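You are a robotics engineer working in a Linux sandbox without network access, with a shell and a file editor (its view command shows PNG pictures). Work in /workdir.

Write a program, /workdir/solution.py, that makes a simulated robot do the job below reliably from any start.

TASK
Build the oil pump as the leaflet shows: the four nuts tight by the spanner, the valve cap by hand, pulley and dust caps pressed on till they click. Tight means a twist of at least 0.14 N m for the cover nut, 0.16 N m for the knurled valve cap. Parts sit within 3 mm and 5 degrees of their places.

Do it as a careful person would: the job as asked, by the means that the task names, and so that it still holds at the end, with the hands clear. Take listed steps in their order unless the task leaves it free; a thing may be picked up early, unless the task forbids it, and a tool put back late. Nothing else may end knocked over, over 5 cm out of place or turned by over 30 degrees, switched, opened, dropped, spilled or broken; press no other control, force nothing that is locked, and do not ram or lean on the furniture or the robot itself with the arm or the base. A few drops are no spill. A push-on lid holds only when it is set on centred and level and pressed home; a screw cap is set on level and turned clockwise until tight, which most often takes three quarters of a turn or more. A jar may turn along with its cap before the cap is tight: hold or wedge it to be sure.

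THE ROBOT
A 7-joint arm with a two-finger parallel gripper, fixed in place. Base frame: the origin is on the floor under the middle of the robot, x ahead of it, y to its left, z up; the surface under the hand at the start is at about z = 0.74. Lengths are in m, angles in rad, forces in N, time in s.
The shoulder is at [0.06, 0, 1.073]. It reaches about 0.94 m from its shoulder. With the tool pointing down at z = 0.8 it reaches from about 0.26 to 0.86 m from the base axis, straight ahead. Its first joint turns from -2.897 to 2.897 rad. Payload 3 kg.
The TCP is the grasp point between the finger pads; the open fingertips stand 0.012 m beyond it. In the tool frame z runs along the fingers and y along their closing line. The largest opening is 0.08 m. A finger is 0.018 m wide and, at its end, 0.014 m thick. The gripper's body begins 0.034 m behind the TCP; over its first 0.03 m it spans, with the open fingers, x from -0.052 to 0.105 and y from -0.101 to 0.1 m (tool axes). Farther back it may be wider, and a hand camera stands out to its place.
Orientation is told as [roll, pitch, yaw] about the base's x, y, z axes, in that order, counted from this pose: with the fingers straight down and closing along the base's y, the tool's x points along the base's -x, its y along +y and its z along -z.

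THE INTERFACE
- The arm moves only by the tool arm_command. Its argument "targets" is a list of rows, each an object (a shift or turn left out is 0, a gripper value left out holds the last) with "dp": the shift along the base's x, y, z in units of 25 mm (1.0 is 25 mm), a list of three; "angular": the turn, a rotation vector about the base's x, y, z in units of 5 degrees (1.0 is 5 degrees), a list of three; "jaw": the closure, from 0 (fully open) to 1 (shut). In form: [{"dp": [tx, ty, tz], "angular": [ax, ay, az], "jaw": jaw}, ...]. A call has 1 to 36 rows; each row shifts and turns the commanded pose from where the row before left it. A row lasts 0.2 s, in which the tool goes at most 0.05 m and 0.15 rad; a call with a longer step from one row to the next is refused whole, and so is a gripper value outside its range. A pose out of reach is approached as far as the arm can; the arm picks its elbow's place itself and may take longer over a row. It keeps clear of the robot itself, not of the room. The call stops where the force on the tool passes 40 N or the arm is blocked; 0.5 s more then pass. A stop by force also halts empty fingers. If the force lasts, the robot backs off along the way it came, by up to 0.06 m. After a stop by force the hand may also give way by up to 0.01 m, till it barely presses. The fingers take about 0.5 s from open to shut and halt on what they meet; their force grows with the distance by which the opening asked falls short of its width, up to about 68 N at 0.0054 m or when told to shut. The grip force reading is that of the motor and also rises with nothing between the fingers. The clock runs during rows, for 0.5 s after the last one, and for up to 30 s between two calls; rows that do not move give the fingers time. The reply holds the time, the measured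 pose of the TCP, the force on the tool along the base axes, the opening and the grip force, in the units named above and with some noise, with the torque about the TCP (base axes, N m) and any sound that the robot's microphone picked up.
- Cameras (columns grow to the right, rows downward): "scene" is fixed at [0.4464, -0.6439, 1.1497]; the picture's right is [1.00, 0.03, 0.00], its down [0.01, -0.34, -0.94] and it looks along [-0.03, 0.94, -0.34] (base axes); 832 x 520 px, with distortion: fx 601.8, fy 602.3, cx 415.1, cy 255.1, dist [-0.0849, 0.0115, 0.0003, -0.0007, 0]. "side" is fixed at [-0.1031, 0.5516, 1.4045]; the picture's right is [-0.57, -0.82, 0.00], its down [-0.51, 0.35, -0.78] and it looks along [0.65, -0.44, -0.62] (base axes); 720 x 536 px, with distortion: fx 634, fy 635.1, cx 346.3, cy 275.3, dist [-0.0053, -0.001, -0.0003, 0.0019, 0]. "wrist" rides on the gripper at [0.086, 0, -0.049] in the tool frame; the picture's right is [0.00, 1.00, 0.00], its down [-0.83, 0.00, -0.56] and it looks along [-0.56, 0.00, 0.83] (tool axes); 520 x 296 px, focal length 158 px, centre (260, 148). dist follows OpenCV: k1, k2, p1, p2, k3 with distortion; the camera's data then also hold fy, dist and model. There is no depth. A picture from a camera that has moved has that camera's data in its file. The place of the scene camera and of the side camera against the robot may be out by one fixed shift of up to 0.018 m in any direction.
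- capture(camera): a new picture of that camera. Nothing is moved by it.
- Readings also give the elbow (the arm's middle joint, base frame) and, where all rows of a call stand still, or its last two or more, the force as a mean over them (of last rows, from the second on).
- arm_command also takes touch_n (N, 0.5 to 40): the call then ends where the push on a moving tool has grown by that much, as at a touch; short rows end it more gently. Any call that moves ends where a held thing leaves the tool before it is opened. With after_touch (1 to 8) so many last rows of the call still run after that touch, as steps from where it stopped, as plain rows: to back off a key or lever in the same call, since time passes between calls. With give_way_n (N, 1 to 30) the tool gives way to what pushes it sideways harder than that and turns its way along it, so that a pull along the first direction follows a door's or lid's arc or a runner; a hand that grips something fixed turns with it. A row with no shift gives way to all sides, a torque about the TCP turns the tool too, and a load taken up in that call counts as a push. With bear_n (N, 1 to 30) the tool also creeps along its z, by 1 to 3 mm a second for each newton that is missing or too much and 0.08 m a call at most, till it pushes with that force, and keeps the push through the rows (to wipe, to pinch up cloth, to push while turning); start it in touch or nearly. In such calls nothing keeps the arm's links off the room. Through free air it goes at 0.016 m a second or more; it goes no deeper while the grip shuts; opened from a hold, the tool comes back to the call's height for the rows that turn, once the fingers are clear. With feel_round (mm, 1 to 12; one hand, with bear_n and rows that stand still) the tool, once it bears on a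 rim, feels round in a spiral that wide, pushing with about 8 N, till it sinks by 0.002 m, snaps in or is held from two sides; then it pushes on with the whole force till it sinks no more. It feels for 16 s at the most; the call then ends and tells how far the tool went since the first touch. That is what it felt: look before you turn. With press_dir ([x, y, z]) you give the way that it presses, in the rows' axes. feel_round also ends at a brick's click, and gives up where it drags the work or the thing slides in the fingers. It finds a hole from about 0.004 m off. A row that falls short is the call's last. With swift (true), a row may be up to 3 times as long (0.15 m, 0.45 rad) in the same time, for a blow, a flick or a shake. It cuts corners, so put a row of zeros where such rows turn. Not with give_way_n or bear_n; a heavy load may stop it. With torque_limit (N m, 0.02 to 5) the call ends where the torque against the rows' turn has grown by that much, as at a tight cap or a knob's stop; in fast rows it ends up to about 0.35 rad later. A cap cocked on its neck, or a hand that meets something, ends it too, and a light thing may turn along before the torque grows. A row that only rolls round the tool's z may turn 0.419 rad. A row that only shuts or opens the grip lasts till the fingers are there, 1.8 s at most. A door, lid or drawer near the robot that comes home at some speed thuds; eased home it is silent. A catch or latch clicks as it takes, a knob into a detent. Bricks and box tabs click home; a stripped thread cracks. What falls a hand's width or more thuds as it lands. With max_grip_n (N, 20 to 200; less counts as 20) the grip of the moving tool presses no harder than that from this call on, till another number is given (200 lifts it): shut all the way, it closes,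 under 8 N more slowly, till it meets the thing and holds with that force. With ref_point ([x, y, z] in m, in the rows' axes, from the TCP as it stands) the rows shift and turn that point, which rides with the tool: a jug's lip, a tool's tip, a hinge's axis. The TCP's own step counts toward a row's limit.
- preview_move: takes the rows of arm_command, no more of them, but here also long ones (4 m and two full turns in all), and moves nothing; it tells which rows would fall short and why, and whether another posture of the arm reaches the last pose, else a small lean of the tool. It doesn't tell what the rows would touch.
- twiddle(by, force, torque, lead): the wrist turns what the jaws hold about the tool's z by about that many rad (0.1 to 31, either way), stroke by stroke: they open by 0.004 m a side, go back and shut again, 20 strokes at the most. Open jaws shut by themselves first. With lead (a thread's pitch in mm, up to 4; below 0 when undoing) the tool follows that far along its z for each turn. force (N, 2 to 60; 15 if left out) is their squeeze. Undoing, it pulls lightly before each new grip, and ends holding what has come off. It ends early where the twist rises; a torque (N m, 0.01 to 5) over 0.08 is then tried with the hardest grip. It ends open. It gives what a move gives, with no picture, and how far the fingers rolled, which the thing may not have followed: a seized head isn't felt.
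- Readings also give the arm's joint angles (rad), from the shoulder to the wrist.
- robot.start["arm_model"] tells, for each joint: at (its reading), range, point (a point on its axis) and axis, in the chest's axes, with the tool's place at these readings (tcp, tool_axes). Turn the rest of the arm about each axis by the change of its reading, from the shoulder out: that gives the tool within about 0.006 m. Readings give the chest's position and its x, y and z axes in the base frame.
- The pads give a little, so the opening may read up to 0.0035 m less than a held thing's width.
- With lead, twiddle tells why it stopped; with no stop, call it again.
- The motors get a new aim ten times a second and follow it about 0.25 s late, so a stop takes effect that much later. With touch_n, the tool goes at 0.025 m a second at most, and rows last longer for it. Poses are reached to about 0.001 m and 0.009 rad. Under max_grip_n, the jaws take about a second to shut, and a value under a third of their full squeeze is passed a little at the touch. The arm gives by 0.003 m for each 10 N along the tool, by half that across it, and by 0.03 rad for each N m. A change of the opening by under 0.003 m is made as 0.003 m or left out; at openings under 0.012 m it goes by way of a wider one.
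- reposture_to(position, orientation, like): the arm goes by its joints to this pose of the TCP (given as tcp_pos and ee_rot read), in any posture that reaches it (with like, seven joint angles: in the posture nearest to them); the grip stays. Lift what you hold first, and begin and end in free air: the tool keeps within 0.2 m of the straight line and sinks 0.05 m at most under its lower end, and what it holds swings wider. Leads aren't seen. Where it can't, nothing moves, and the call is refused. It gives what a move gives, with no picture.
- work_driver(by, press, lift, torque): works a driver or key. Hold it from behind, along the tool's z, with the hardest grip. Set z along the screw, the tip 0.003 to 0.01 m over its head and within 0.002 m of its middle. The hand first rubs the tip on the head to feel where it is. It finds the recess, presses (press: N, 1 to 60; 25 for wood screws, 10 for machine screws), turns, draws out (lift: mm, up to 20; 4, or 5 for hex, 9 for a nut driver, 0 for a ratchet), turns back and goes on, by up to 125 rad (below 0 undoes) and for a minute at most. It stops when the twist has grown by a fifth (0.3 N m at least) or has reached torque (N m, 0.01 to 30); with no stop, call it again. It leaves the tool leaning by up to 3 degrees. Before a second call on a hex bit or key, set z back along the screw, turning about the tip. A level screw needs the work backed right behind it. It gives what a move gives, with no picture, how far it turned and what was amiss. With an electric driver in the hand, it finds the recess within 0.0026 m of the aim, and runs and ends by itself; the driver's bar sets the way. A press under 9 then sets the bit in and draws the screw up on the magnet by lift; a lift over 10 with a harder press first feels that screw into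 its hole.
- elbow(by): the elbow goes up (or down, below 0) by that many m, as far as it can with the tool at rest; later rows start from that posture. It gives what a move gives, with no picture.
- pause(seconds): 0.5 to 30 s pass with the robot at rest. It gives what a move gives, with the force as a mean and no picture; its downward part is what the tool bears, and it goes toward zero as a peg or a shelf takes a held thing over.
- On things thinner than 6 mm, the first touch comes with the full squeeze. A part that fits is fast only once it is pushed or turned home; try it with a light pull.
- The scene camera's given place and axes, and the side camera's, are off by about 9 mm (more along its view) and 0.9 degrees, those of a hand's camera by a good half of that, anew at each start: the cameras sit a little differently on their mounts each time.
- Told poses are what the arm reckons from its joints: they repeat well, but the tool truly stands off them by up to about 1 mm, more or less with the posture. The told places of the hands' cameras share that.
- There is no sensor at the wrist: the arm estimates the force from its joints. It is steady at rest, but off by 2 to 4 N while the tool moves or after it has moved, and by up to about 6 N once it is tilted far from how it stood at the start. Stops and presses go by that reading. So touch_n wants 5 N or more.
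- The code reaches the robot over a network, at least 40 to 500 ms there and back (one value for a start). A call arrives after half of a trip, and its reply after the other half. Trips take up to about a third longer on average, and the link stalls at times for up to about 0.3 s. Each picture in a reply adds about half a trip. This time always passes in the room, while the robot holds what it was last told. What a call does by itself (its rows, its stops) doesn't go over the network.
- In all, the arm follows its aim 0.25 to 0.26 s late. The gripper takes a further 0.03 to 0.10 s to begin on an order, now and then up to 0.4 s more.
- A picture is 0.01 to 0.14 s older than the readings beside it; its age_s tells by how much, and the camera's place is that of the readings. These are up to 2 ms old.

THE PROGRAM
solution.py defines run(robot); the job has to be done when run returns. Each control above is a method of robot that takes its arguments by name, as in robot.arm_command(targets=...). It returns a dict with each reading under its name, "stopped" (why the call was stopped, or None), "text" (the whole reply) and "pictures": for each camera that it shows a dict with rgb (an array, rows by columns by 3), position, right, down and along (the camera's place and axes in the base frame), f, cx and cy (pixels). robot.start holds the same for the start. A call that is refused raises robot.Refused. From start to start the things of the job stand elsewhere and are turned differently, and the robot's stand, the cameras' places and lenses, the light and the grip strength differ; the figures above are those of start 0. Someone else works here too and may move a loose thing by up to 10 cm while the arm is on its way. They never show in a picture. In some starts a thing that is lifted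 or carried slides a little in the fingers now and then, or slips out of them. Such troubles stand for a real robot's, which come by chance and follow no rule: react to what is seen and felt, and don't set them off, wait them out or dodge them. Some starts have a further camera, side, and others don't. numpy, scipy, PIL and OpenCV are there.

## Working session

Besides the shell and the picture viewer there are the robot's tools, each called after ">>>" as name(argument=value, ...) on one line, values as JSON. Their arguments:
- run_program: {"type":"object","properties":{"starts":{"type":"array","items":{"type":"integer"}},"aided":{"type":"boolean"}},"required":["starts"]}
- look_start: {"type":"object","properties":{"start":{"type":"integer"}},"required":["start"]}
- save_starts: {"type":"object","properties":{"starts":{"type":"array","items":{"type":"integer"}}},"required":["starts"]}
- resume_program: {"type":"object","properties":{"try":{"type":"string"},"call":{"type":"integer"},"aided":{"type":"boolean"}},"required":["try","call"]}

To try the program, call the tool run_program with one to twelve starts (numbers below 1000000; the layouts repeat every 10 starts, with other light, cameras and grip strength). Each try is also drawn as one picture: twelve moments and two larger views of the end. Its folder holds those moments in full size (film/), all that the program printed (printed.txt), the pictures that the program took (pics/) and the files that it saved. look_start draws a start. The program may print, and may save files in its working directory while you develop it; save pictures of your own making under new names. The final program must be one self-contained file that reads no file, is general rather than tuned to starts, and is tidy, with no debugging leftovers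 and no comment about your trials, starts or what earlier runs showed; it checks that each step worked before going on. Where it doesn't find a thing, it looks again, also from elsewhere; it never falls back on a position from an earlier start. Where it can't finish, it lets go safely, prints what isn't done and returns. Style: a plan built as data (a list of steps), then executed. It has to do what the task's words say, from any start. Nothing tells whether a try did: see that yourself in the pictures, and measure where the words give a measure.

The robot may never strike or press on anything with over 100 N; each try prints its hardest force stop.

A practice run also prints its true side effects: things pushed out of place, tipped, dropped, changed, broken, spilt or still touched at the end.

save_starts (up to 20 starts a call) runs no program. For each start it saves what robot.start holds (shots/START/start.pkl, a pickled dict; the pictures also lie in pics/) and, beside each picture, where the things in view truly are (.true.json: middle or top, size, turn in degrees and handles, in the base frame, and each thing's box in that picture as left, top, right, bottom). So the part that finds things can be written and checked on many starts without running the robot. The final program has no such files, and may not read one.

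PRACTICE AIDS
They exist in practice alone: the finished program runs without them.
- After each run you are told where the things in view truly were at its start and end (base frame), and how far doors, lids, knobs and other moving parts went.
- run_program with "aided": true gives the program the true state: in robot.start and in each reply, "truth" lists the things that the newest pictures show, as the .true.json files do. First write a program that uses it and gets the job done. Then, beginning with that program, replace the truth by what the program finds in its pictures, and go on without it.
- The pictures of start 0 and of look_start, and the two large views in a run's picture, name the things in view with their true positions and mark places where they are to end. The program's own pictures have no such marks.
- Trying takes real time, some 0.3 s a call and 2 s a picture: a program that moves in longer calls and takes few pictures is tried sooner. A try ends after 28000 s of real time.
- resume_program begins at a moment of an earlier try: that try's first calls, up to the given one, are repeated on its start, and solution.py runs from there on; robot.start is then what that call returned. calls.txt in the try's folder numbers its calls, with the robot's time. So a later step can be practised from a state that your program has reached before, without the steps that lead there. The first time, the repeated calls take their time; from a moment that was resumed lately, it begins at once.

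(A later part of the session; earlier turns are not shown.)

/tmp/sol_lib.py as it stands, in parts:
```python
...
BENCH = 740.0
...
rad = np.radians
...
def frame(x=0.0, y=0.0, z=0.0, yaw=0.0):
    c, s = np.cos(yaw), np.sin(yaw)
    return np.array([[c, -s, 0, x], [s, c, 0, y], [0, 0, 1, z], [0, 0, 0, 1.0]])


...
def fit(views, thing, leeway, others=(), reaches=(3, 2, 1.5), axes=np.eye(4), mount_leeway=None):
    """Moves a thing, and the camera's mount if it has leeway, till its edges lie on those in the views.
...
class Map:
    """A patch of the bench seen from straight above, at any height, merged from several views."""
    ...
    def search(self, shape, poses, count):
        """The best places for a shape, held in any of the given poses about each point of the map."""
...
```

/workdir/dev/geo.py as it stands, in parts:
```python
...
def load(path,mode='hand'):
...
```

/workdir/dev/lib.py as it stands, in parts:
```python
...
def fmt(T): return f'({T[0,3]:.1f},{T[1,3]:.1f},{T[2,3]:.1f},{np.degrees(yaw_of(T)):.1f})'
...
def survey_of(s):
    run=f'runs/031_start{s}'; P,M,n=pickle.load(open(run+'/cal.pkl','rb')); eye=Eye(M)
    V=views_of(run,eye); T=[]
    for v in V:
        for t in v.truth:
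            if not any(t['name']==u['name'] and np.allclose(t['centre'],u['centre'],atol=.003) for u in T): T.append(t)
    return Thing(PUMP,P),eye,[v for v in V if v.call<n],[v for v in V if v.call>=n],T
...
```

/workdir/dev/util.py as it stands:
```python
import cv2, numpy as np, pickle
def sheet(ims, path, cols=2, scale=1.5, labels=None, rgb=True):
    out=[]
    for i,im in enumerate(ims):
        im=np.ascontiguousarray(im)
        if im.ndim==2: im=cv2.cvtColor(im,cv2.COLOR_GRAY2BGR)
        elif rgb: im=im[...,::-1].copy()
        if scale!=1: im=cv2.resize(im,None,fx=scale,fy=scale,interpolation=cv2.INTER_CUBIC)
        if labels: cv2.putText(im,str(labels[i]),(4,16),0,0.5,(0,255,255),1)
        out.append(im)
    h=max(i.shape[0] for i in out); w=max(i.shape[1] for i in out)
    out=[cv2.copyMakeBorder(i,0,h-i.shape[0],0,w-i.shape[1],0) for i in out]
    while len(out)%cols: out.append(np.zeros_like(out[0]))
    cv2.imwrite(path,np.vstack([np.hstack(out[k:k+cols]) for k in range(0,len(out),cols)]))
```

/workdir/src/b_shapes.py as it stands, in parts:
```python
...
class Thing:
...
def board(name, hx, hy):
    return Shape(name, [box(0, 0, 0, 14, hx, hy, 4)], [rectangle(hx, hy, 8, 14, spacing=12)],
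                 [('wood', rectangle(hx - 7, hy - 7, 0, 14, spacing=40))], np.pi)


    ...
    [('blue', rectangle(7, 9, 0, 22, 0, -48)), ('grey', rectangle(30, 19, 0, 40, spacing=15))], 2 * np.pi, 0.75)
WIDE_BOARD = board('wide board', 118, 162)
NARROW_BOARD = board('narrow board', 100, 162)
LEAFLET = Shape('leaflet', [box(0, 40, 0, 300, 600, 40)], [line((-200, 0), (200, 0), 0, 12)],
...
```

```bash
cd /workdir && cat dev/lib.py dev/rec.py dev/t10.py dev/t13.py; ls runs | tail -40
```

```text
import sys,glob,pickle,time,json; sys.path.insert(0,'/workdir/dev')
_src=''.join(open(f).read() for f in sorted(glob.glob('/workdir/src/*.py')))
open('/tmp/sol_lib.py','w').write(_src); sys.path.insert(0,'/tmp')
from sol_lib import *
from util import sheet
np.set_printoptions(precision=2,suppress=True,linewidth=200)
def hand_of(r):
    T=np.eye(4); T[:3,:3]=Rotation.from_euler('xyz',r['ee_rot']).as_matrix(); T[:3,3]=np.array(r['tcp_pos'])*1000; return T
def show(view,things,sc=2,crop=None,others=()):
    im=np.clip(view.raw**(1/2.2)*128,0,255).astype(np.uint8); im=cv2.resize(im,None,fx=sc,fy=sc,interpolation=cv2.INTER_CUBIC)
    for t in things:
        P,uv,_=view.edges(t,others)
        for q in (uv+.5)*sc-.5: cv2.circle(im,(int(q[0]*16),int(q[1]*16)),12,(255,0,255),-1,cv2.LINE_AA,4)
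    if crop:
        c=((view.project(carry(things[0].pose,[0,0,things[0].shape.height*.7]))+.5)*sc).astype(int)
        im=cv2.getRectSubPix(im,(crop,crop),(float(c[0]),float(c[1])))
    return im
def fmt(T): return f'({T[0,3]:.1f},{T[1,3]:.1f},{T[2,3]:.1f},{np.degrees(yaw_of(T)):.1f})'
NAMES={'bronze bush':'BUSH','dowel pin':'DOWEL','shaft seal':'SEAL','gear chamber':'CHAMBER','copper gasket':'GASKET','pump cover':'COVER','long-shaft gear':'LONG_GEAR','short-shaft gear':'SHORT_GEAR','valve piston':'PISTON','valve spring':'SPRING','cover nut':'NUT','valve cap':'VALVE_CAP','pulley':'PULLEY','dust cap':'DUST_CAP','spanner':'SPANNER'}
def shape_of(n):
    for k,v in NAMES.items():
        if k in n: return globals()[v]
def views_of(run,eye,first=0):
    L=pickle.load(open(run+'/rec.pkl','rb')); out=[]
    for i,(name,k,r) in enumerate(L):
        if 'tcp_pos' in r: last=r
        if 'png' in r and i>=first and name=='capture':
            v=View(eye,dict(r['lens'],rgb=cv2.imdecode(r['png'],1)),hand_of(last),last['gripper_width']*1000); v.truth=r.get('truth') or []; v.call=i; v.t=last['t']; out.append(v)
    return out
def survey_of(s):
    run=f'runs/031_start{s}'; P,M,n=pickle.load(open(run+'/cal.pkl','rb')); eye=Eye(M)
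    V=views_of(run,eye); T=[]
    for v in V:
        for t in v.truth:
            if not any(t['name']==u['name'] and np.allclose(t['centre'],u['centre'],atol=.003) for u in T): T.append(t)
    return Thing(PUMP,P),eye,[v for v in V if v.call<n],[v for v in V if v.call>=n],T
def thing_of(t):
    sh=shape_of(t['name'])
    if sh is None: return None
    c=np.array(t['centre'])*1000; z=t['foot_top_z'][0]*1000
    if t['tilt']>170: z=t['foot_top_z'][0]*1000
    return Thing(sh,frame(c[0],c[1],z,rad(t['yaw'])))


# ---- dev recorder
import pickle as _pk, time as _tm, traceback as _tb
class _Rec:
    def __init__(s, robot):
        s._r=robot; s.start=robot.start; s.Refused=robot.Refused; s.log=[('start',{},s._slim(robot.start))]
    def _slim(s,r):
        d={k:v for k,v in r.items() if k not in('pictures','arm_model')}
        p=(r.get('pictures') or {}).get('wrist')
        if p: d['png']=cv2.imencode('.png',p['rgb'])[1]; d['lens']={k:p[k] for k in('f','cx','cy')}
        return d
    def __getattr__(s,name):
        f=getattr(s._r,name)
        def g(**k):
            r=f(**k); s.log.append((name,k,s._slim(r))); return r
        return g
_run=run
def run(robot):
    global _rec
    _rec=_Rec(robot)
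    try: _run(_rec)
    except Exception: print(_tb.format_exc()[-900:])
    finally: _pk.dump(_rec.log,open('rec.pkl','wb'))
from lib import *
KINDS=[(SPANNER,1,[24]),(CHAMBER,1,[0,14]),(GASKET,1,[26]),(COVER,1,[0,14]),(PULLEY,1,[0,10,14]),(LONG_GEAR,1,[0,4,10,14]),(SHORT_GEAR,1,[0,4,10,14]),(VALVE_CAP,1,[0,10,14]),(DUST_CAP,2,[0,10,14]),(BUSH,2,[0,10,14]),(SEAL,1,[0,10,14]),(SPRING,1,[0,10,14]),(NUT,4,[0,10,14]),(PISTON,1,[0,10,14]),(DOWEL,2,[4])]
res={}
for s in range(10,20):
    pump,eye,C,V,T=survey_of(s); t0=time.time()
    W=V+C[-7:]
    fine=Map(W,pump.pose@frame(15,-10),410,220,1.0); coarse=Map(W,pump.pose@frame(15,-10),410,220,2.0)
    found=[]; txt=''
    for sh,n,H in KINDS:
        m=coarse if sh.radius>30 else fine
        c=m.search(sh,stances(sh,BENCH+np.array(H),m.step),n+3)
        for t in c:
            N=sorted(W,key=lambda v:apart(v.camera,t.pose))[:8]
            fit(N,t,(2,2,2,0,0,.1 if sh.period else 0),[pump]+found)
        c.sort(key=lambda t:-t.score); found+=c[:n]
        txt+=f' {sh.name[:5]} {c[n-1].score:.2f}/{c[n].score:.2f}'
    bad=[t['name'] for t in T if not any(f.shape is shape_of(t['name']) and np.linalg.norm(f.pose[:2,3]-np.array(t['centre'][:2])*1000)<3 for f in found)]
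    print(s,f'{time.time()-t0:.0f}s',txt,bad)
    res[s]=[(f.shape.name,f.pose) for f in found]
pickle.dump(res,open('/tmp/found.pkl','wb'))
from lib import *
for s in range(10,20):
    pump,eye,C,V,T=survey_of(s); t0=time.time()
    gp=[]
    for v in C[-7:]:
        P=carry(pump.pose,PUMP.paint[1][1][:,:3]); u,w=v.project(P[v.sees(P,[pump])]).round().astype(int).T; gp.append(v.raw[w,u])
    gp=np.vstack(gp); gp=gp[gp.max(1)<3.5]; eye.white=np.median(gp/gp[:,1:2],0)*np.median(gp[:,1])/.6
    for v in V: v.develop()
    m=Map(V,pump.pose@frame(15,0),410,260,3.0,220); txt=''
    for sh,st in ((WIDE_BOARD,[frame(z=BENCH,yaw=rad(a)) for a in range(-20,21)]),(NARROW_BOARD,[frame(z=BENCH,yaw=rad(a)) for a in range(-20,21)]),(LEAFLET,[frame(z=BENCH,yaw=rad(a)) for a in range(-20,21)])):
        for t in m.search(sh,st,2 if sh is not LEAFLET else 1):
            s0=t.score; fit(V,t,(5,5,.1,0,0,.05)); txt+=f' {sh.name[:4]} {s0:.2f} {t.score:.2f} {fmt(inverse(pump.pose)@t.pose)}'
    print(s,f'{time.time()-t0:.0f}s',txt)
    if s in(10,17):
        im=np.clip(Map(V,pump.pose@frame(15,0),480,280,1.0,0).layer(754)['rgb']**(1/2.2)*128,0,255).astype(np.uint8)[::-1]; cv2.imwrite(f'/tmp/m{s}.png',im[...,::-1])
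cv2.imwrite('v/a.png',np.hstack([cv2.imread(f'/tmp/m{s}.png') for s in(10,17)]))
010_start0
011_start0
012_start0
013_start0
014_start0
015_start0
016_start0
017_start0
018_start0
019_start0
020_start0
021_start0
022_start0
023_start0
024_start0
025_start0
026_start0
027_start0
028_start0
029_start0
030_start20
030_start21
030_start22
030_start23
030_start24
030_start25
030_start26
030_start27
030_start28
030_start29
031_start10
031_start11
031_start12
031_start13
031_start14
031_start15
031_start16
031_start17
031_start18
031_start19
```

```bash
cd /workdir && cat dev/motion.py && ls runs/029_start0 && cat runs/031_start10/printed.txt | head -30; python3 - <<'E'
import pickle
L=pickle.load(open('runs/031_start10/rec.pkl','rb'))
for n,k,r in L[:3]:
    print(n,{a:(b if a not in('png','truth','text') else '...') for a,b in r.items()})
print(L[0][2].get('truth'))
E
```

```text
import numpy as np, pickle
from scipy.spatial.transform import Rotation as Rot
rad=np.radians
def frame(x=0.0, y=0.0, z=0.0, yaw=0.0):
    c, s = np.cos(yaw), np.sin(yaw)
    return np.array([[c, -s, 0, x], [s, c, 0, y], [0, 0, 1, z], [0, 0, 0, 1.0]])
def carry(T,P): return np.asarray(P,float)@T[:3,:3].T+T[:3,3]
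def wrap(a,period=2*np.pi): return (a+period/2)%period-period/2
def yaw_of(T): return np.arctan2(T[1,0]-T[0,1],T[0,0]+T[1,1])
def bearing(T): return np.arctan2(T[1,3],T[0,3]-60)
def wrist(T): return wrap(yaw_of(T)-bearing(T)-np.pi/4)
def lean_of(T): return Rot.from_matrix((frame(yaw=-yaw_of(T))@T)[:3,:3]).as_rotvec()
def between(a,b,step,turn):
    dyaw=wrist(b)-wrist(a)+wrap(bearing(b)-bearing(a)); la,lb=lean_of(a),lean_of(b); d=b[:3,3]-a[:3,3]
    n=int(max(1,np.ceil(np.linalg.norm(d)/step),np.ceil(np.hypot(dyaw,np.linalg.norm(lb-la))/turn)))
    out=[]
    for k in np.arange(1,n+1)/n:
        T=frame(*(a[:3,3]+d*k),yaw_of(a)+dyaw*k); T[:3,:3]=T[:3,:3]@Rot.from_rotvec(la+(lb-la)*k).as_matrix(); out.append(T)
    return out
class Arm:
    def __init__(self, robot):
        self.robot=robot; self.note(robot.start); self.aim=self.pose.copy(); self.log=[]
    def note(self, r):
        if r.get('stops so far')!=getattr(self,'stops',r.get('stops so far')): print('!!! HARD STOP',r['t'],r['tcp_pos'],r['stopped'])
        self.stops=r.get('stops so far'); self.reply=r
        self.pose=np.eye(4); self.pose[:3,:3]=Rot.from_euler('xyz',r['ee_rot']).as_matrix(); self.pose[:3,3]=np.array(r['tcp_pos'])*1000
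        self.width=r['gripper_width']*1000
        self.force=np.array(r.get('mean force',r['contact_force']))
    def show(self,tag,ref=None,q=False):
        r=self.reply; P=self.pose if ref is None else np.linalg.inv(ref)@self.pose
        extra={k[:14]:v for k,v in r.items() if k not in ('stopped','text','t','tcp_pos','ee_rot','contact_force','mean force','torque','gripper_width','finger_force','joint angles','elbow','chest position','chest axes','pictures','truth','arm_model',"joints allow a turn about the tool's z of")}
        f=lambda v,n=1:' '.join(f'{x:.{n}f}' for x in v)
        print(f"{tag}: t={r['t']:.0f} p={f(P[:3,3])} rpy={f(Rot.from_matrix(P[:3,:3]).as_euler('xyz',degrees=True))} F={f(self.force)} T={f(r['torque'],2)} w={self.width:.1f} g={r['finger_force']:.0f} {(r['stopped'] or '')[:120].replace('the force on the tool changed by as much as was asked','touch').split('; the comm')[0]} { {k:v for k,v in extra.items() if not k.startswith('stop')} or ''}",f(r['joint angles'],2) if q else '')
    def go(self, *goals, width=None, step=45.0, turn=0.14, rest=0, **opt):
        path=[self.aim]
        for b in goals: path+=between(path[-1],b,step,turn)
        path+=[path[-1]]*(rest if goals else max(rest,1))
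        rows=[{'dp':((b[:3,3]-a[:3,3])/25).tolist(),'angular':(Rot.from_matrix(b[:3,:3]@a[:3,:3].T).as_rotvec()/rad(5)).tolist()} for a,b in zip(path,path[1:])]
        if width is not None: rows[0]['jaw']=float(1-width/80)
        for k in range(0,len(rows),36):
            self.note(self.robot.arm_command(targets=rows[k:k+36],**opt))
            short=any(k.startswith('out of reach') for k in self.reply)
            if self.reply['stopped'] or short: break
        a=path[-1]; self.aim=a.copy()
        why=self.reply['stopped'] or ''
        if "on the row's line" in why:
            d=a[:3,3]-path[0][:3,3]; d/=np.linalg.norm(d)+1e-9
            self.aim[:3,3]+=d*(d@(self.pose[:3,3]-a[:3,3]))
        elif why or short or 'bear_n' in opt or 'give_way_n' in opt:
            self.aim=self.pose.copy()
        if short: self.show('!!! SHORT')
    def settle(self,T,tol=0.3):
        for i in range(4):
            e=T[:3,3]-self.pose[:3,3]; w=Rot.from_matrix(T[:3,:3]@self.pose[:3,:3].T).as_rotvec()
            if np.linalg.norm(e[:2])<tol and np.linalg.norm(w)<0.006: break
            self.aim[:3,3]-=0.5*e; self.aim[:3,:3]=Rot.from_rotvec(-0.5*w).as_matrix()@self.aim[:3,:3]
            V=T.copy(); V[2,3]+=6
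            self.go(V,T,rest=1)
    def shifted(self,x=0,y=0,z=0):
        T=self.aim.copy(); T[:3,3]+=(x,y,z); return T
    def at(self,z):
        T=self.aim.copy(); T[2,3]=z; return T
    def straighten(self,T):
        b=bearing(T)
        self.note(self.robot.reposture_to(position=(T[:3,3]/1000).tolist(),orientation=Rot.from_matrix(T[:3,:3]).as_euler('xyz').tolist(),like=[b,0.0,0.0,2.2,0.0,0.7,-wrist(T)-np.pi/4]))
        self.aim=T.copy()
    def travel(self,T,z=900,**k):
        U=T.copy(); U[2,3]=z
        self.go(self.at(z),U,**k)
        if abs(self.reply['joint angles'][2])>0.4: self.straighten(U); self.show('  reposture',q=True)
        self.go(T)
    def snap(self,tag,cam='wrist'):
        r=self.robot.capture(camera=cam)
        self.log.append((tag,self.reply,r['pictures'][cam]))
        pickle.dump(self.log,open('log.pkl','wb')); return r.get('truth')
    def call(self,name,**k):
        self.note(getattr(self.robot,name)(**k)); self.aim=self.pose.copy()
PUMP=frame(484.65,144.05,740.0,np.radians(-90.1))
def P(x,y,z,a=90): return PUMP@frame(x,y,z,np.radians(a))
def pick(A,x,y,z,yaw,w,grip=200,up=30):
    A.travel(frame(x,y,z+40,np.radians(yaw)),width=w)
    A.go(A.at(z),step=20,rest=1); A.settle(frame(x,y,z,np.radians(yaw)))
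    A.go(width=0,max_grip_n=grip); A.show('gripped')
    A.go(A.at(z+up),step=20); A.snap('held')
def lower(A,T,n=6,step=3):
    for i in range(4):
        A.go(T,step=step,touch_n=n); A.show('lower',PUMP)
        if not A.reply['stopped'] or A.pose[2,3]<T[2,3]+2.5: return
        z=A.pose[2,3]
        A.go(rest=3,bear_n=8,feel_round=2); A.show('felt',PUMP)
        if A.pose[2,3]<T[2,3]+2.5 or A.pose[2,3]>z-1: return
        T=A.at(T[2,3])
def thing(A,name,near=None):
    near=A.pose[:3,3] if near is None else near
    L=[t for t in A.snap(name) if name in t['name']]
    if not L: return None
    t=min(L,key=lambda t:np.linalg.norm(np.array(t['centre'][:2])*1000-near[:2]))
    c=np.linalg.inv(PUMP)@np.r_[np.array(t['centre'])*1000,1]
    return (t['name'],c[:3].round(1).tolist(),round((t['yaw']+90.1+180)%360-180),t['tilt'],[round(v*1000-740) for v in t['foot_top_z']])
calls.txt
film
film.png
log.pkl
pics
printed.txt
solution.py
pump [485.2 144.2 740. ] -88.33 0.74 mount [-4.4 -1.9  3.5]
start {'stopped': None, 'text': '...', 't': 0.0, 'tcp_pos': [0.4762, 0.0943, 1.0235], 'ee_rot': [0.0, 0.0, 0.0], 'contact_force': [0.0, 0.0, 0.0], 'torque': [0.0, 0.0, 0.0], 'gripper_width': 0.0802, 'finger_force': 0.0, 'joint angles': [0.222, -0.305, 0.002, 2.531, 0.0, 0.915, 0.223], 'elbow': [0.0439, -0.0032, 1.3989], 'chest position': [-0.0, -0.0, 1.0729], 'chest axes': [[1.0, 0.0, 0.0], [0.0, 1.0, 0.0], [0.0, 0.0, 1.0]], 'truth': '...', 'png': '...', 'lens': {'f': 158.2, 'cx': 260.0, 'cy': 148.0}}
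arm_command {'stopped': None, 'text': '...', 't': 1.6, 'tcp_pos': [0.4255, 0.1332, 1.0604], 'ee_rot': [0.002, -0.002, 0.351], 'contact_force': [0.6, 1.1, 0.6], 'mean force': [0.16, 1.44, 0.86], 'torque': [-0.11, -0.15, 0.05], 'gripper_width': 0.0802, 'finger_force': 0.1, 'joint angles': [0.326, -0.478, 0.021, 2.583, 0.014, 1.035, -0.014], 'elbow': [-0.0091, -0.021, 1.3921], "joints allow a turn about the tool's z of": [2.967, -4.538], 'chest position': [-0.0, -0.0, 1.0729], 'chest axes': [[1.0, 0.0, 0.0], [0.0, 1.0, 0.0], [0.0, 0.0, 1.0]], 'truth': '...'}
capture {'stopped': None, 'text': '...', 'taken': '', 'truth': '...', 'png': '...', 'lens': {'f': 158.2, 'cx': 260.0, 'cy': 148.0}}
[{'name': 'bronze bush', 'centre': [0.61, 0.187, 0.749], 'size': [0.018, 0.018, 0.018], 'yaw': 179.0, 'tilt': 0, 'foot_top_z': [0.74, 0.758]}, {'name': 'dowel pin', 'centre': [0.356, -0.103, 0.765], 'size': [0.008, 0.008, 0.042], 'yaw': -85.0, 'tilt': 0, 'foot_top_z': [0.744, 0.786]}, {'name': 'bronze bush', 'centre': [0.646, 0.154, 0.749], 'size': [0.018, 0.018, 0.018], 'yaw': -109.0, 'tilt': 0, 'foot_top_z': [0.74, 0.758]}, {'name': 'dowel pin', 'centre': [0.361, -0.155, 0.765], 'size': [0.008, 0.008, 0.042], 'yaw': -85.0, 'tilt': 0, 'foot_top_z': [0.744, 0.786]}, {'name': 'shaft seal', 'centre': [0.582, -0.002, 0.745], 'size': [0.022, 0.022, 0.01], 'yaw': -87.0, 'tilt': 0, 'foot_top_z': [0.74, 0.75]}, {'name': 'gear chamber', 'centre': [0.353, 0.446, 0.764], 'size': [0.108, 0.058, 0.02], 'yaw': -96.0, 'tilt': 0, 'foot_top_z': [0.754, 0.774]}, {'name': 'copper gasket', 'centre': [0.452, 0.436, 0.767], 'size': [0.108, 0.058, 0.002], 'yaw': -96.0, 'tilt': 0, 'foot_top_z': [0.766, 0.768]}, {'name': 'pump cover', 'centre': [0.557, 0.426, 0.764], 'size': [0.108, 0.058, 0.021], 'yaw': -96.0, 'tilt':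 0, 'foot_top_z': [0.754, 0.775]}, {'name': 'long-shaft gear', 'centre': [0.404, 0.104, 0.779], 'size': [0.035, 0.035, 0.078], 'yaw': -151.0, 'tilt': 0, 'foot_top_z': [0.74, 0.818]}, {'name': 'short-shaft gear', 'centre': [0.325, 0.126, 0.763], 'size': [0.035, 0.035, 0.046], 'yaw': 132.0, 'tilt': 0, 'foot_top_z': [0.74, 0.786]}, {'name': 'valve piston', 'centre': [0.359, 0.238, 0.748], 'size': [0.012, 0.012, 0.016], 'yaw': -173.0, 'tilt': 0, 'foot_top_z': [0.74, 0.756]}, {'name': 'valve spring', 'centre': [0.51, -0.141, 0.765], 'size': [0.012, 0.012, 0.023], 'yaw': -85.0, 'tilt': 0, 'foot_top_z': [0.754, 0.777]}, {'name': 'cover nut', 'centre': [0.406, -0.099, 0.759], 'size': [0.013, 0.015, 0.011], 'yaw': -85.0, 'tilt': 0, 'foot_top_z': [0.754, 0.765]}, {'name': 'cover nut', 'centre': [0.411, -0.15, 0.759], 'size': [0.013, 0.015, 0.011], 'yaw': -85.0, 'tilt': 0, 'foot_top_z': [0.754, 0.765]}, {'name': 'cover nut', 'centre': [0.462, 0.058, 0.755], 'size': [0.013, 0.015, 0.011], 'yaw': 43.0, 'tilt': 0, 'foot_top_z': [0.75, 0.761]}, {'name': 'cover nut', 'centre': [0.46, -0.146, 0.759], 'size': [0.013, 0.015, 0.011], 'yaw': -85.0, 'tilt': 0, 'foot_top_z': [0.754, 0.765]}]
```

View /workdir/start0/pics/000_scene.png

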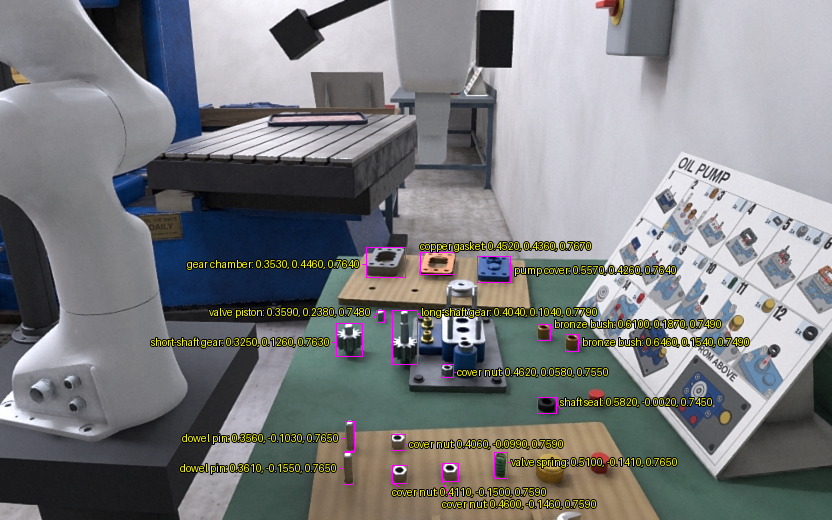

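View /workdir/v/a.png

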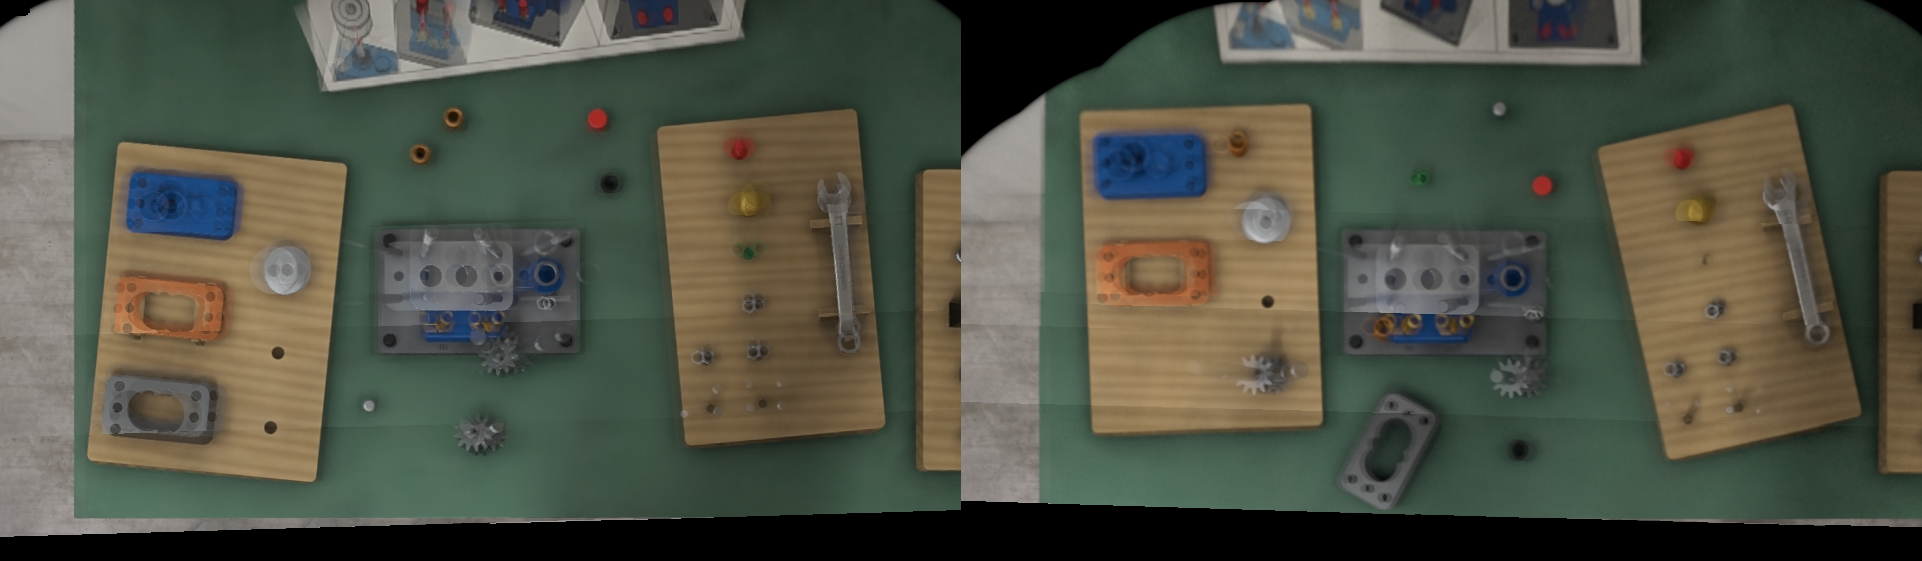

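```bash
cd /workdir && for r in 025 026 027 028 029; do echo "=== $r"; sed -n '/^def run\|^def TL\|^def stroke\|^def screw/,$p' runs/${r}_start0/solution.py | head -60; done 2>/dev/null | cut -c1-220 | head -150
```

```text
=== 025
def run(robot):
    A=Arm(robot)
    G=88; L=150.85-G
    H=frame(0,0,0,rad(-15))@frame(-L,-2.45,0)
    S=lambda d: P(42,19,86,d)@frame(-1,0)@H
    c=P(42,19,0)[:3,3]
    for d in range(278,170,-4):
        A.go(S(d),turn=0.03,rest=3)
        T=np.linalg.inv(P(42,19,86,d))@A.pose@np.linalg.inv(H)
        F=P(0,0,0,d)[:3,:3].T@A.force
        print(d,T[:2,3].round(1),np.degrees(yaw_of(T)).round(1),F.round(1),A.reply['torque'][2],'Tnut %.2f'%(A.reply['torque'][2]+np.cross((A.pose[:3,3]-c)/1000,A.force)[2]),A.width,thing(A,'nut',c)[2]+210,[ (k,v) for k,
        if A.reply['stopped']: print(A.reply['text']); break
=== 026
def run(robot):
    A=Arm(robot)
    V=P(81.8,0,0)[:3,3]
    pick(A,358.9,238,740+21,40,26,grip=40)
    A.travel(P(81.8,0,53+21+6,180)); A.settle(P(81.8,0,53+21+4,180)); A.snap('above')
    lower(A,P(81.8,0,53+21-7.5,180),step=2); A.go(width=20,rest=2); A.go(A.shifted(z=25)); print(thing(A,'piston',V))
    pick(A,510,-141,754+27,5,26,grip=20)
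    A.travel(P(81.8,0,53+27+6,180)); A.settle(P(81.8,0,53+27+4,180)); A.snap('above')
    lower(A,P(81.8,0,53+27-13,180),step=2); A.go(width=20,rest=2); A.go(A.shifted(z=25)); print(thing(A,'spring',V))
    pick(A,560.5,-141.5,754+15,5,42,grip=200)
    A.travel(P(81.8,0,53+15+15,225)); A.settle(P(81.8,0,53+15+12,225)); A.snap('above')
    A.go(A.at(740+50),step=1,touch_n=6); A.show('touch',PUMP); print(thing(A,'valve cap',V))
    A.go(rest=10,bear_n=8); A.show('bear',PUMP); print(thing(A,'valve cap',V))
    A.snap('side','side'); A.snap('scene','scene')
=== 027
def run(robot):
    A=Arm(robot)
    V=P(81.8,0,0)[:3,3]
    z=65.2
    for s in range(24):
        A.go(P(81.8,0,z-0.25,150),turn=0.12,torque_limit=0.25,rest=2); stop=A.reply['stopped']
        A.show(f'turn{s}',PUMP); t=thing(A,'valve cap',V); print('    ',t)
        if stop: break
        z=t[4][0]+14.5
        A.go(width=33,rest=2); A.go(P(81.8,0,z,210),turn=0.4); A.go(width=0)
    y=np.degrees(yaw_of(np.linalg.inv(PUMP)@A.pose))%360
    A.go(width=33,rest=2); A.go(P(81.8,0,z,210),turn=0.4); A.go(width=0); A.show('regrip',PUMP)
    for d in range(206,165,-4):
        A.go(P(81.8,0,z,d),turn=0.03,rest=3); A.show(f'{d}',PUMP); print('    ',thing(A,'valve cap',V)[2])
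    A.go(width=36,rest=2); A.go(A.at(900))
=== 028
def run(robot):
    A=Arm(robot)
    V=P(81.8,0,0)[:3,3]
    z=64.3
    A.travel(P(81.8,0,z+10,210)); A.settle(P(81.8,0,z+10,210)); A.go(P(81.8,0,z,210)); A.go(width=0)
    for s in range(30):
        A.go(P(81.8,0,z-0.25,150),turn=0.12,torque_limit=0.6,rest=2); stop=A.reply['stopped']
        t=thing(A,'valve cap',V); A.show(f'turn{s} {t[2]} {t[4]}',PUMP)
        if stop: break
        z=t[4][0]+14.5
        A.go(width=33,rest=2); A.go(P(81.8,0,z,210),turn=0.4); A.go(width=0)
    A.go(width=33,rest=2); A.go(P(81.8,0,z,210),turn=0.4); A.go(width=0); A.show('regrip',PUMP)
    for d in range(206,175,-4):
        A.go(P(81.8,0,z,d),turn=0.03,rest=3); A.show(f'{d} %d'%thing(A,'valve cap',V)[2],PUMP)
    A.go(width=36,rest=2); A.go(A.at(900))
=== 029
def run(robot):
    A=Arm(robot)
    V=P(-15,0,0)[:3,3]
    pick(A,582,-1.8,740+17,0,36,grip=30)
    A.travel(P(-15,0,105+17+6,90)); A.settle(P(-15,0,105+17+4,90)); A.snap('above')
    A.go(A.at(740+96.5),step=2,touch_n=6); A.show('lower',PUMP); print(thing(A,'seal',V))
    A.go(width=30,rest=3); A.go(A.shifted(z=8)); print(thing(A,'seal',V))
    A.go(width=14.5,rest=3); A.go(A.at(740+92),step=1,touch_n=6); A.show('touch',PUMP)
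    press(A,'seal',V,(8,16,25))
    A.go(A.shifted(z=30))
    pick(A,491,321.7,754+14.5,45,58,grip=200)
    A.travel(P(-15,0,105+14.5+6,90)); A.settle(P(-15,0,105+14.5+4,90)); A.snap('above')
    A.go(A.at(740+100),step=1,touch_n=6); A.show('lower',PUMP); print(thing(A,'pulley',V))
    press(A,'pulley',V)
    A.go(width=58,rest=3); A.go(A.shifted(z=30)); print(thing(A,'pulley',V))
    V=P(22,-50.2,0)[:3,3]
    T=tilted(frame(646,10,740+16,rad(10)),22)
    U=T.copy(); U[2,3]+=40
    A.travel(U,width=32); A.go(T,step=10); A.settle(T); A.go(width=0,max_grip_n=30); A.show('gripped'); A.go(U); A.snap('held')
    T=tilted(P(22,-50.2,38+16+4,90),22)
    A.travel(T); A.settle(T); A.snap('above'); A.snap('side','side'); A.snap('scene','scene')
    A.go(A.at(740+36),step=1,touch_n=6); A.show('lower',PUMP); print(thing(A,'dust',V))
    press(A,'dust',V,(5,10,15,20))
    A.snap('side','side'); A.snap('scene','scene')
    A.go(width=30,rest=3); A.go(A.shifted(z=60)); print(thing(A,'dust',V))
```

```bash
cd /workdir && cat > dev/t14.py <<'E'
from lib import *
for s in range(10,20):
    pump,eye,C,V,T=survey_of(s)
    R=[np.hypot(*t['centre'][:2]) for t in T]
    print(s,fmt(pump.pose),'r',min(R).round(3),max(R).round(3),[(t['name'],t['tilt']) for t in T if t['tilt']>2],len(T))
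E
python3 dev/t14.py; cut -c1-200 runs/026_start0/printed.txt | head -30
```

```text
10 (485.2,144.3,740.0,-89.9) r 0.349 0.701 [] 16
11 (621.4,-134.9,740.0,-135.0) r 0.364 0.885 [] 16
12 (534.6,244.3,740.0,-90.0) r 0.358 0.789 [] 16
13 (585.4,243.8,740.0,-90.0) r 0.435 0.884 [] 16
14 (276.7,550.8,740.0,-45.1) r 0.419 0.801 [] 16
15 (241.6,587.0,740.0,-45.1) r 0.442 0.827 [] 16
16 (381.8,515.3,740.0,-45.0) r 0.44 0.79 [('bronze bush', 180), ('shaft seal', 45)] 16
17 (311.4,515.2,740.0,-45.0) r 0.422 0.813 [] 16
18 (241.2,515.2,740.0,-45.1) r 0.386 0.804 [] 16
19 (534.9,293.8,740.0,-90.1) r 0.407 0.851 [] 16
gripped: t=551 p=358.8 238.0 761.2 rpy=-0.1 -0.3 40.2 F=-1.5 0.6 0.7 T=0.01 -0.23 0.09 w=10.6 g=36   
lower: t=563 p=81.7 -0.0 66.8 rpy=-0.1 -0.3 -179.6 F=-1.6 -0.3 1.2 T=0.18 -0.26 0.20 w=10.6 g=35   
('valve piston', [82.0, 0.5, 28.0], -33, 0, [20, 36])
gripped: t=575 p=509.9 -141.1 781.5 rpy=-0.1 0.0 4.8 F=-0.6 0.4 0.0 T=0.04 -0.13 -0.01 w=10.8 g=28   
lower: t=585 p=81.9 0.5 66.2 rpy=0.1 -0.2 179.8 F=-0.1 1.5 -0.6 T=-0.19 0.02 0.17 w=10.8 g=28   
('valve spring', [82.0, 0.5, 47.0], 89, 0, [36, 59])
gripped: t=599 p=560.1 -141.6 768.6 rpy=0.0 0.0 5.1 F=-1.5 -0.8 -0.1 T=0.14 -0.19 0.14 w=26.0 g=68   
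touch: t=613 p=82.1 0.5 65.4 rpy=0.2 -0.1 -134.9 F=-1.1 -0.9 3.0 T=0.01 -0.24 0.36 w=26.0 g=68 stopped in row 16: touch  
('knurled valve cap', [82.0, 0.5, 59.0], 135, 0, [51, 68])
bear: t=616 p=82.1 0.5 65.4 rpy=0.2 -0.1 -134.9 F=-2.6 -3.5 7.1 T=-0.01 -0.22 0.36 w=26.0 g=68   
('knurled valve cap', [82.0, 0.5, 59.0], 135, 0, [51, 68])
```

```bash
cd /workdir && sed -n '/^def run/,$p' runs/024_start0/solution.py | cut -c1-240; cut -c1-170 runs/024_start0/printed.txt | head -24; echo; sed -n '/^def run/,$p' runs/014_start0/solution.py | cut -c1-200; cut -c1-100 runs/025_start0/printed.txt | head -30; grep -n "def press" -A8 runs/029_start0/solution.py | cut -c1-200
```

```text
def run(robot):
    A=Arm(robot)
    G=88; L=150.85-G
    H=frame(0,0,0,rad(-15))@frame(-L,-2.45,0)
    A.go(A.aim@frame(-10,0,0),step=5)
    C=P(42,19,86,282)
    S=lambda b=0,y=0,a=0: C@frame(-b,y,0,rad(a))@H
    TL=lambda x,y,a: C@frame(x,y,0,rad(a))@frame(-10.4,-6.75)@H
    def J():
        T=np.linalg.inv(C)@A.pose@np.linalg.inv(H); return T[:3,3].round(2).tolist(),float(np.degrees(yaw_of(T)).round(1)),A.force.round(1).tolist(),A.reply['torque'][2],bool(A.reply['stopped']),thing(A,'nut',C[:3,3])[2]
    A.go(TL(-12,8.2,-18),step=5); A.settle(TL(-12,8.2,-18)); print(J())
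    for T in (TL(-2,8.2,-18),TL(-2,5.3,-18),TL(-2,5.3,-12),TL(-2,5.3,-6),TL(-2,5.3,0),TL(1,5.5,0),S(5,-0.3),S(1,0)):
        A.go(T,step=1.5,turn=0.03,rest=2); print(J())
        if np.linalg.norm(A.force)>15: return
([-23.89, 4.81, 0.19], -17.9, [-0.7, -1.1, 0.6], 0.09, False, 72)
([-13.57, 5.29, -0.01], -17.9, [-0.3, 0.7, -0.4], 0.05, False, 72)
([-13.83, 3.6, -0.3], -17.6, [-0.7, -2.0, -0.3], 0.24, False, 72)
([-13.76, 2.34, -0.38], -11.8, [0.2, -3.7, 0.3], 0.16, False, 72)
([-13.64, 0.84, -0.27], -5.5, [2.4, -5.6, -0.9], 0.34, False, 73)
([-12.43, -0.17, -0.39], 0.4, [0.0, -4.6, -1.4], 0.33, False, 73)
([-10.29, -0.18, -0.18], 0.5, [1.4, -5.0, -1.8], 0.39, False, 73)
([-5.42, 0.11, 0.02], 0.2, [2.8, -1.7, -1.8], 0.14, False, 73)
([-1.03, 0.11, 0.04], 0.0, [2.7, -1.3, -1.5], 0.01, False, 73)

def run(robot):
    A=Arm(robot)
    A.go(A.at(900)); A.straighten(A.aim); A.show('rep',PUMP,q=True)
    a0=225
    A.travel(P(42,19,102,a0)); A.settle(P(42,19,102,a0)); A.show('above',PUMP,q=True)
    A.go(A.at(740+92),step=1,touch_n=5); A.show('touch',PUMP); print(thing(A,'nut'))
    z=A.pose[2,3]-740
    for s in range(13):
        A.go(P(42,19,z,a0),P(42,19,z-0.6,a0-180),turn=0.4,torque_limit=0.3); z-=0.625
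        A.show('turn',PUMP,q=s%4==0); print('    ',s,thing(A,'nut'))
        if A.reply['stopped']: break
        z=max(z,93.5)
        A.go(width=20,rest=2)
        A.go(P(42,19,z,a0),turn=0.4)
        A.go(width=0,max_grip_n=20)
        if s%4==0: A.show('regrip',PUMP,q=True)
278 [-1.1  0. ] -0.1 [ 1.3  0.4 -0.7] -0.08 Tnut -0.12 13.100000000000001 279 []
274 [-1.2  0.1] 0.2 [2.9 0.6 0.1] -0.03 Tnut -0.11 13.100000000000001 276 []
270 [-1.5  0.2] 0.1 [-0.7 -2.1  0.3] 0.02 Tnut 0.16 13.100000000000001 272 []
266 [-1.4  0.1] 0.1 [-0.6 -0.6 -0.7] 0.13 Tnut 0.18 13.100000000000001 268 []
262 [-1.3 -0.1] 0.1 [-1.8 -1.4 -1.2] 0.14 Tnut 0.26 13.100000000000001 264 []
258 [-1.2 -0. ] -0.0 [-3.2 -2.3 -1.6] 0.14 Tnut 0.33 13.100000000000001 260 []
254 [-1.3 -0.2] 0.0 [-3.1 -2.3 -1.5] 0.11 Tnut 0.30 13.100000000000001 256 []
250 [-1.4 -0. ] 0.4 [-1.9 -2.7 -0. ] 0.19 Tnut 0.38 13.100000000000001 253 []
246 [-1.3 -0.1] 0.3 [-1.5 -2.4 -0. ] 0.12 Tnut 0.29 13.100000000000001 250 []
242 [-1.  -0.4] 0.4 [-2.7 -4.1  0.6] 0.1 Tnut 0.39 13.100000000000001 246 []
238 [-1.1 -0.4] 0.5 [-2.5 -3.6 -0.7] 0.2 Tnut 0.46 13.100000000000001 243 []
234 [-0.9 -0.3] 0.6 [-3.7 -5.2 -2. ] 0.17 Tnut 0.54 13.100000000000001 239 []
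230 [-1.2 -0.8] 0.8 [-2.6 -5.2 -2.4] 0.22 Tnut 0.58 13.100000000000001 236 []
226 [-1.1 -1. ] 0.6 [-0.6 -6.4 -1. ] 0.17 Tnut 0.58 12.9 231 []
222 [-1.2 -1.2] 0.7 [-2.2 -6.3  0.4] 0.2 Tnut 0.62 12.9 228 []
218 [-1.2 -1.3] 1.0 [-1.4 -8.  -1.7] 0.29 Tnut 0.80 12.9 224 []
214 [-1.4 -1.2] 0.8 [-1.4 -9.9 -2.7] 0.4 Tnut 1.04 12.9 220 []
210 [-0.9 -1.5] 1.0 [-0.4 -9.2 -1.7] 0.38 Tnut 0.96 12.9 216 []
206 [-1.3 -1.6] 1.3 [-1.1 -9.  -2.6] 0.32 Tnut 0.90 13.100000000000001 213 []
202 [-1.5 -1.7] 1.0 [-0.9 -9.1 -0.5] 0.37 Tnut 0.96 13.100000000000001 208 []
198 [-1.4 -1.6] 1.3 [-2.  -9.5 -1.6] 0.58 Tnut 1.20 13.100000000000001 205 []
194 [-1.4 -1.7] 1.3 [  0.2 -12.   -2.9] 0.75 Tnut 1.51 13.100000000000001 201 []
190 [-1.4 -1.9] 1.2 [ -2.3 -11.9  -1.7] 0.62 Tnut 1.39 13.100000000000001 197 []
186 [-1.4 -2. ] 1.2 [ -2.  -11.5  -0.8] 0.61 Tnut 1.36 13.100000000000001 193 []
182 [-1.4 -2.1] 1.2 [ -0.4 -12.5  -1.5] 0.54 Tnut 1.33 13.100000000000001 189 []
178 [-1.5 -2.4] 1.6 [ -1.2 -13.3  -1.3] 0.74 Tnut 1.59 13.100000000000001 186 []
174 [-1.5 -2.4] 1.6 [  0.2 -14.7  -3.6] 0.61 Tnut 1.54 13.100000000000001 182 []
102:def press(A,name,V,fs=(5,10,15,20,25,30)):
103-    for f in fs:
104-        A.go(rest=8,bear_n=f,press_dir=[0,0,-1]); A.show(f'bear {f} {thing(A,name,V)}',PUMP)
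105-def run(robot):
106-    A=Arm(robot)
107-    V=P(-15,0,0)[:3,3]
108-    pick(A,582,-1.8,740+17,0,36,grip=30)
109-    A.travel(P(-15,0,105+17+6,90)); A.settle(P(-15,0,105+17+4,90)); A.snap('above')
110-    A.go(A.at(740+96.5),step=2,touch_n=6); A.show('lower',PUMP); print(thing(A,'seal',V))
```

```bash
cd /workdir && python3 - <<'E'
import re
p='src/b_shapes.py'; s=open(p).read()
s=s.replace("board('wide board', 118, 162)","board('wide board', 115, 160)").replace("board('narrow board', 100, 162)","board('narrow board', 100, 160)")
open(p,'w').write(s)
E
cat > dev/t15.py <<'E'
from lib import *
import sol_lib
for s in (10,13,17):
    pump,eye,C,V,T=survey_of(s)
    m=Map(V,pump.pose@frame(15,0),410,260,3.0,220); st=[frame(z=BENCH,yaw=rad(a)) for a in range(-20,21)]
    for sh,hx in ((WIDE_BOARD,115),(NARROW_BOARD,100)):
        t=m.search(sh,st,1)[0]; txt=''
        for a in (hx-2,hx,hx+2):
            for b in (158,160,162,164):
                u=fit(V,Thing(board('b',a,b),t.pose.copy()),(5,5,.1,0,0,.05)); txt+=f' {a},{b}:{u.score:.2f}'
        print(s,txt)
E
python3 dev/t15.py
```

```text
10  113,158:0.78 113,160:0.82 113,162:0.81 113,164:0.78 115,158:1.00 115,160:1.03 115,162:1.02 115,164:0.99 117,158:0.88 117,160:0.92 117,162:0.90 117,164:0.87
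10  98,158:0.76 98,160:0.79 98,162:0.80 98,164:0.76 100,158:1.03 100,160:1.06 100,162:1.06 100,164:1.04 102,158:0.96 102,160:1.00 102,162:0.99 102,164:0.96
13  113,158:0.70 113,160:0.76 113,162:0.74 113,164:0.72 115,158:0.94 115,160:1.01 115,162:0.98 115,164:0.99 117,158:0.83 117,160:0.90 117,162:0.86 117,164:0.86
13  98,158:0.73 98,160:0.75 98,162:0.73 98,164:0.73 100,158:1.03 100,160:1.06 100,162:1.05 100,164:1.03 102,158:0.91 102,160:0.94 102,162:0.93 102,164:0.91
17  113,158:0.63 113,160:0.66 113,162:0.65 113,164:0.64 115,158:0.85 115,160:0.87 115,162:0.87 115,164:0.86 117,158:0.80 117,160:0.82 117,162:0.82 117,164:0.80
17  98,158:0.71 98,160:0.74 98,162:0.72 98,164:0.57 100,158:0.88 100,160:0.91 100,162:0.90 100,164:0.85 102,158:0.72 102,160:0.77 102,162:0.74 102,164:0.49
```

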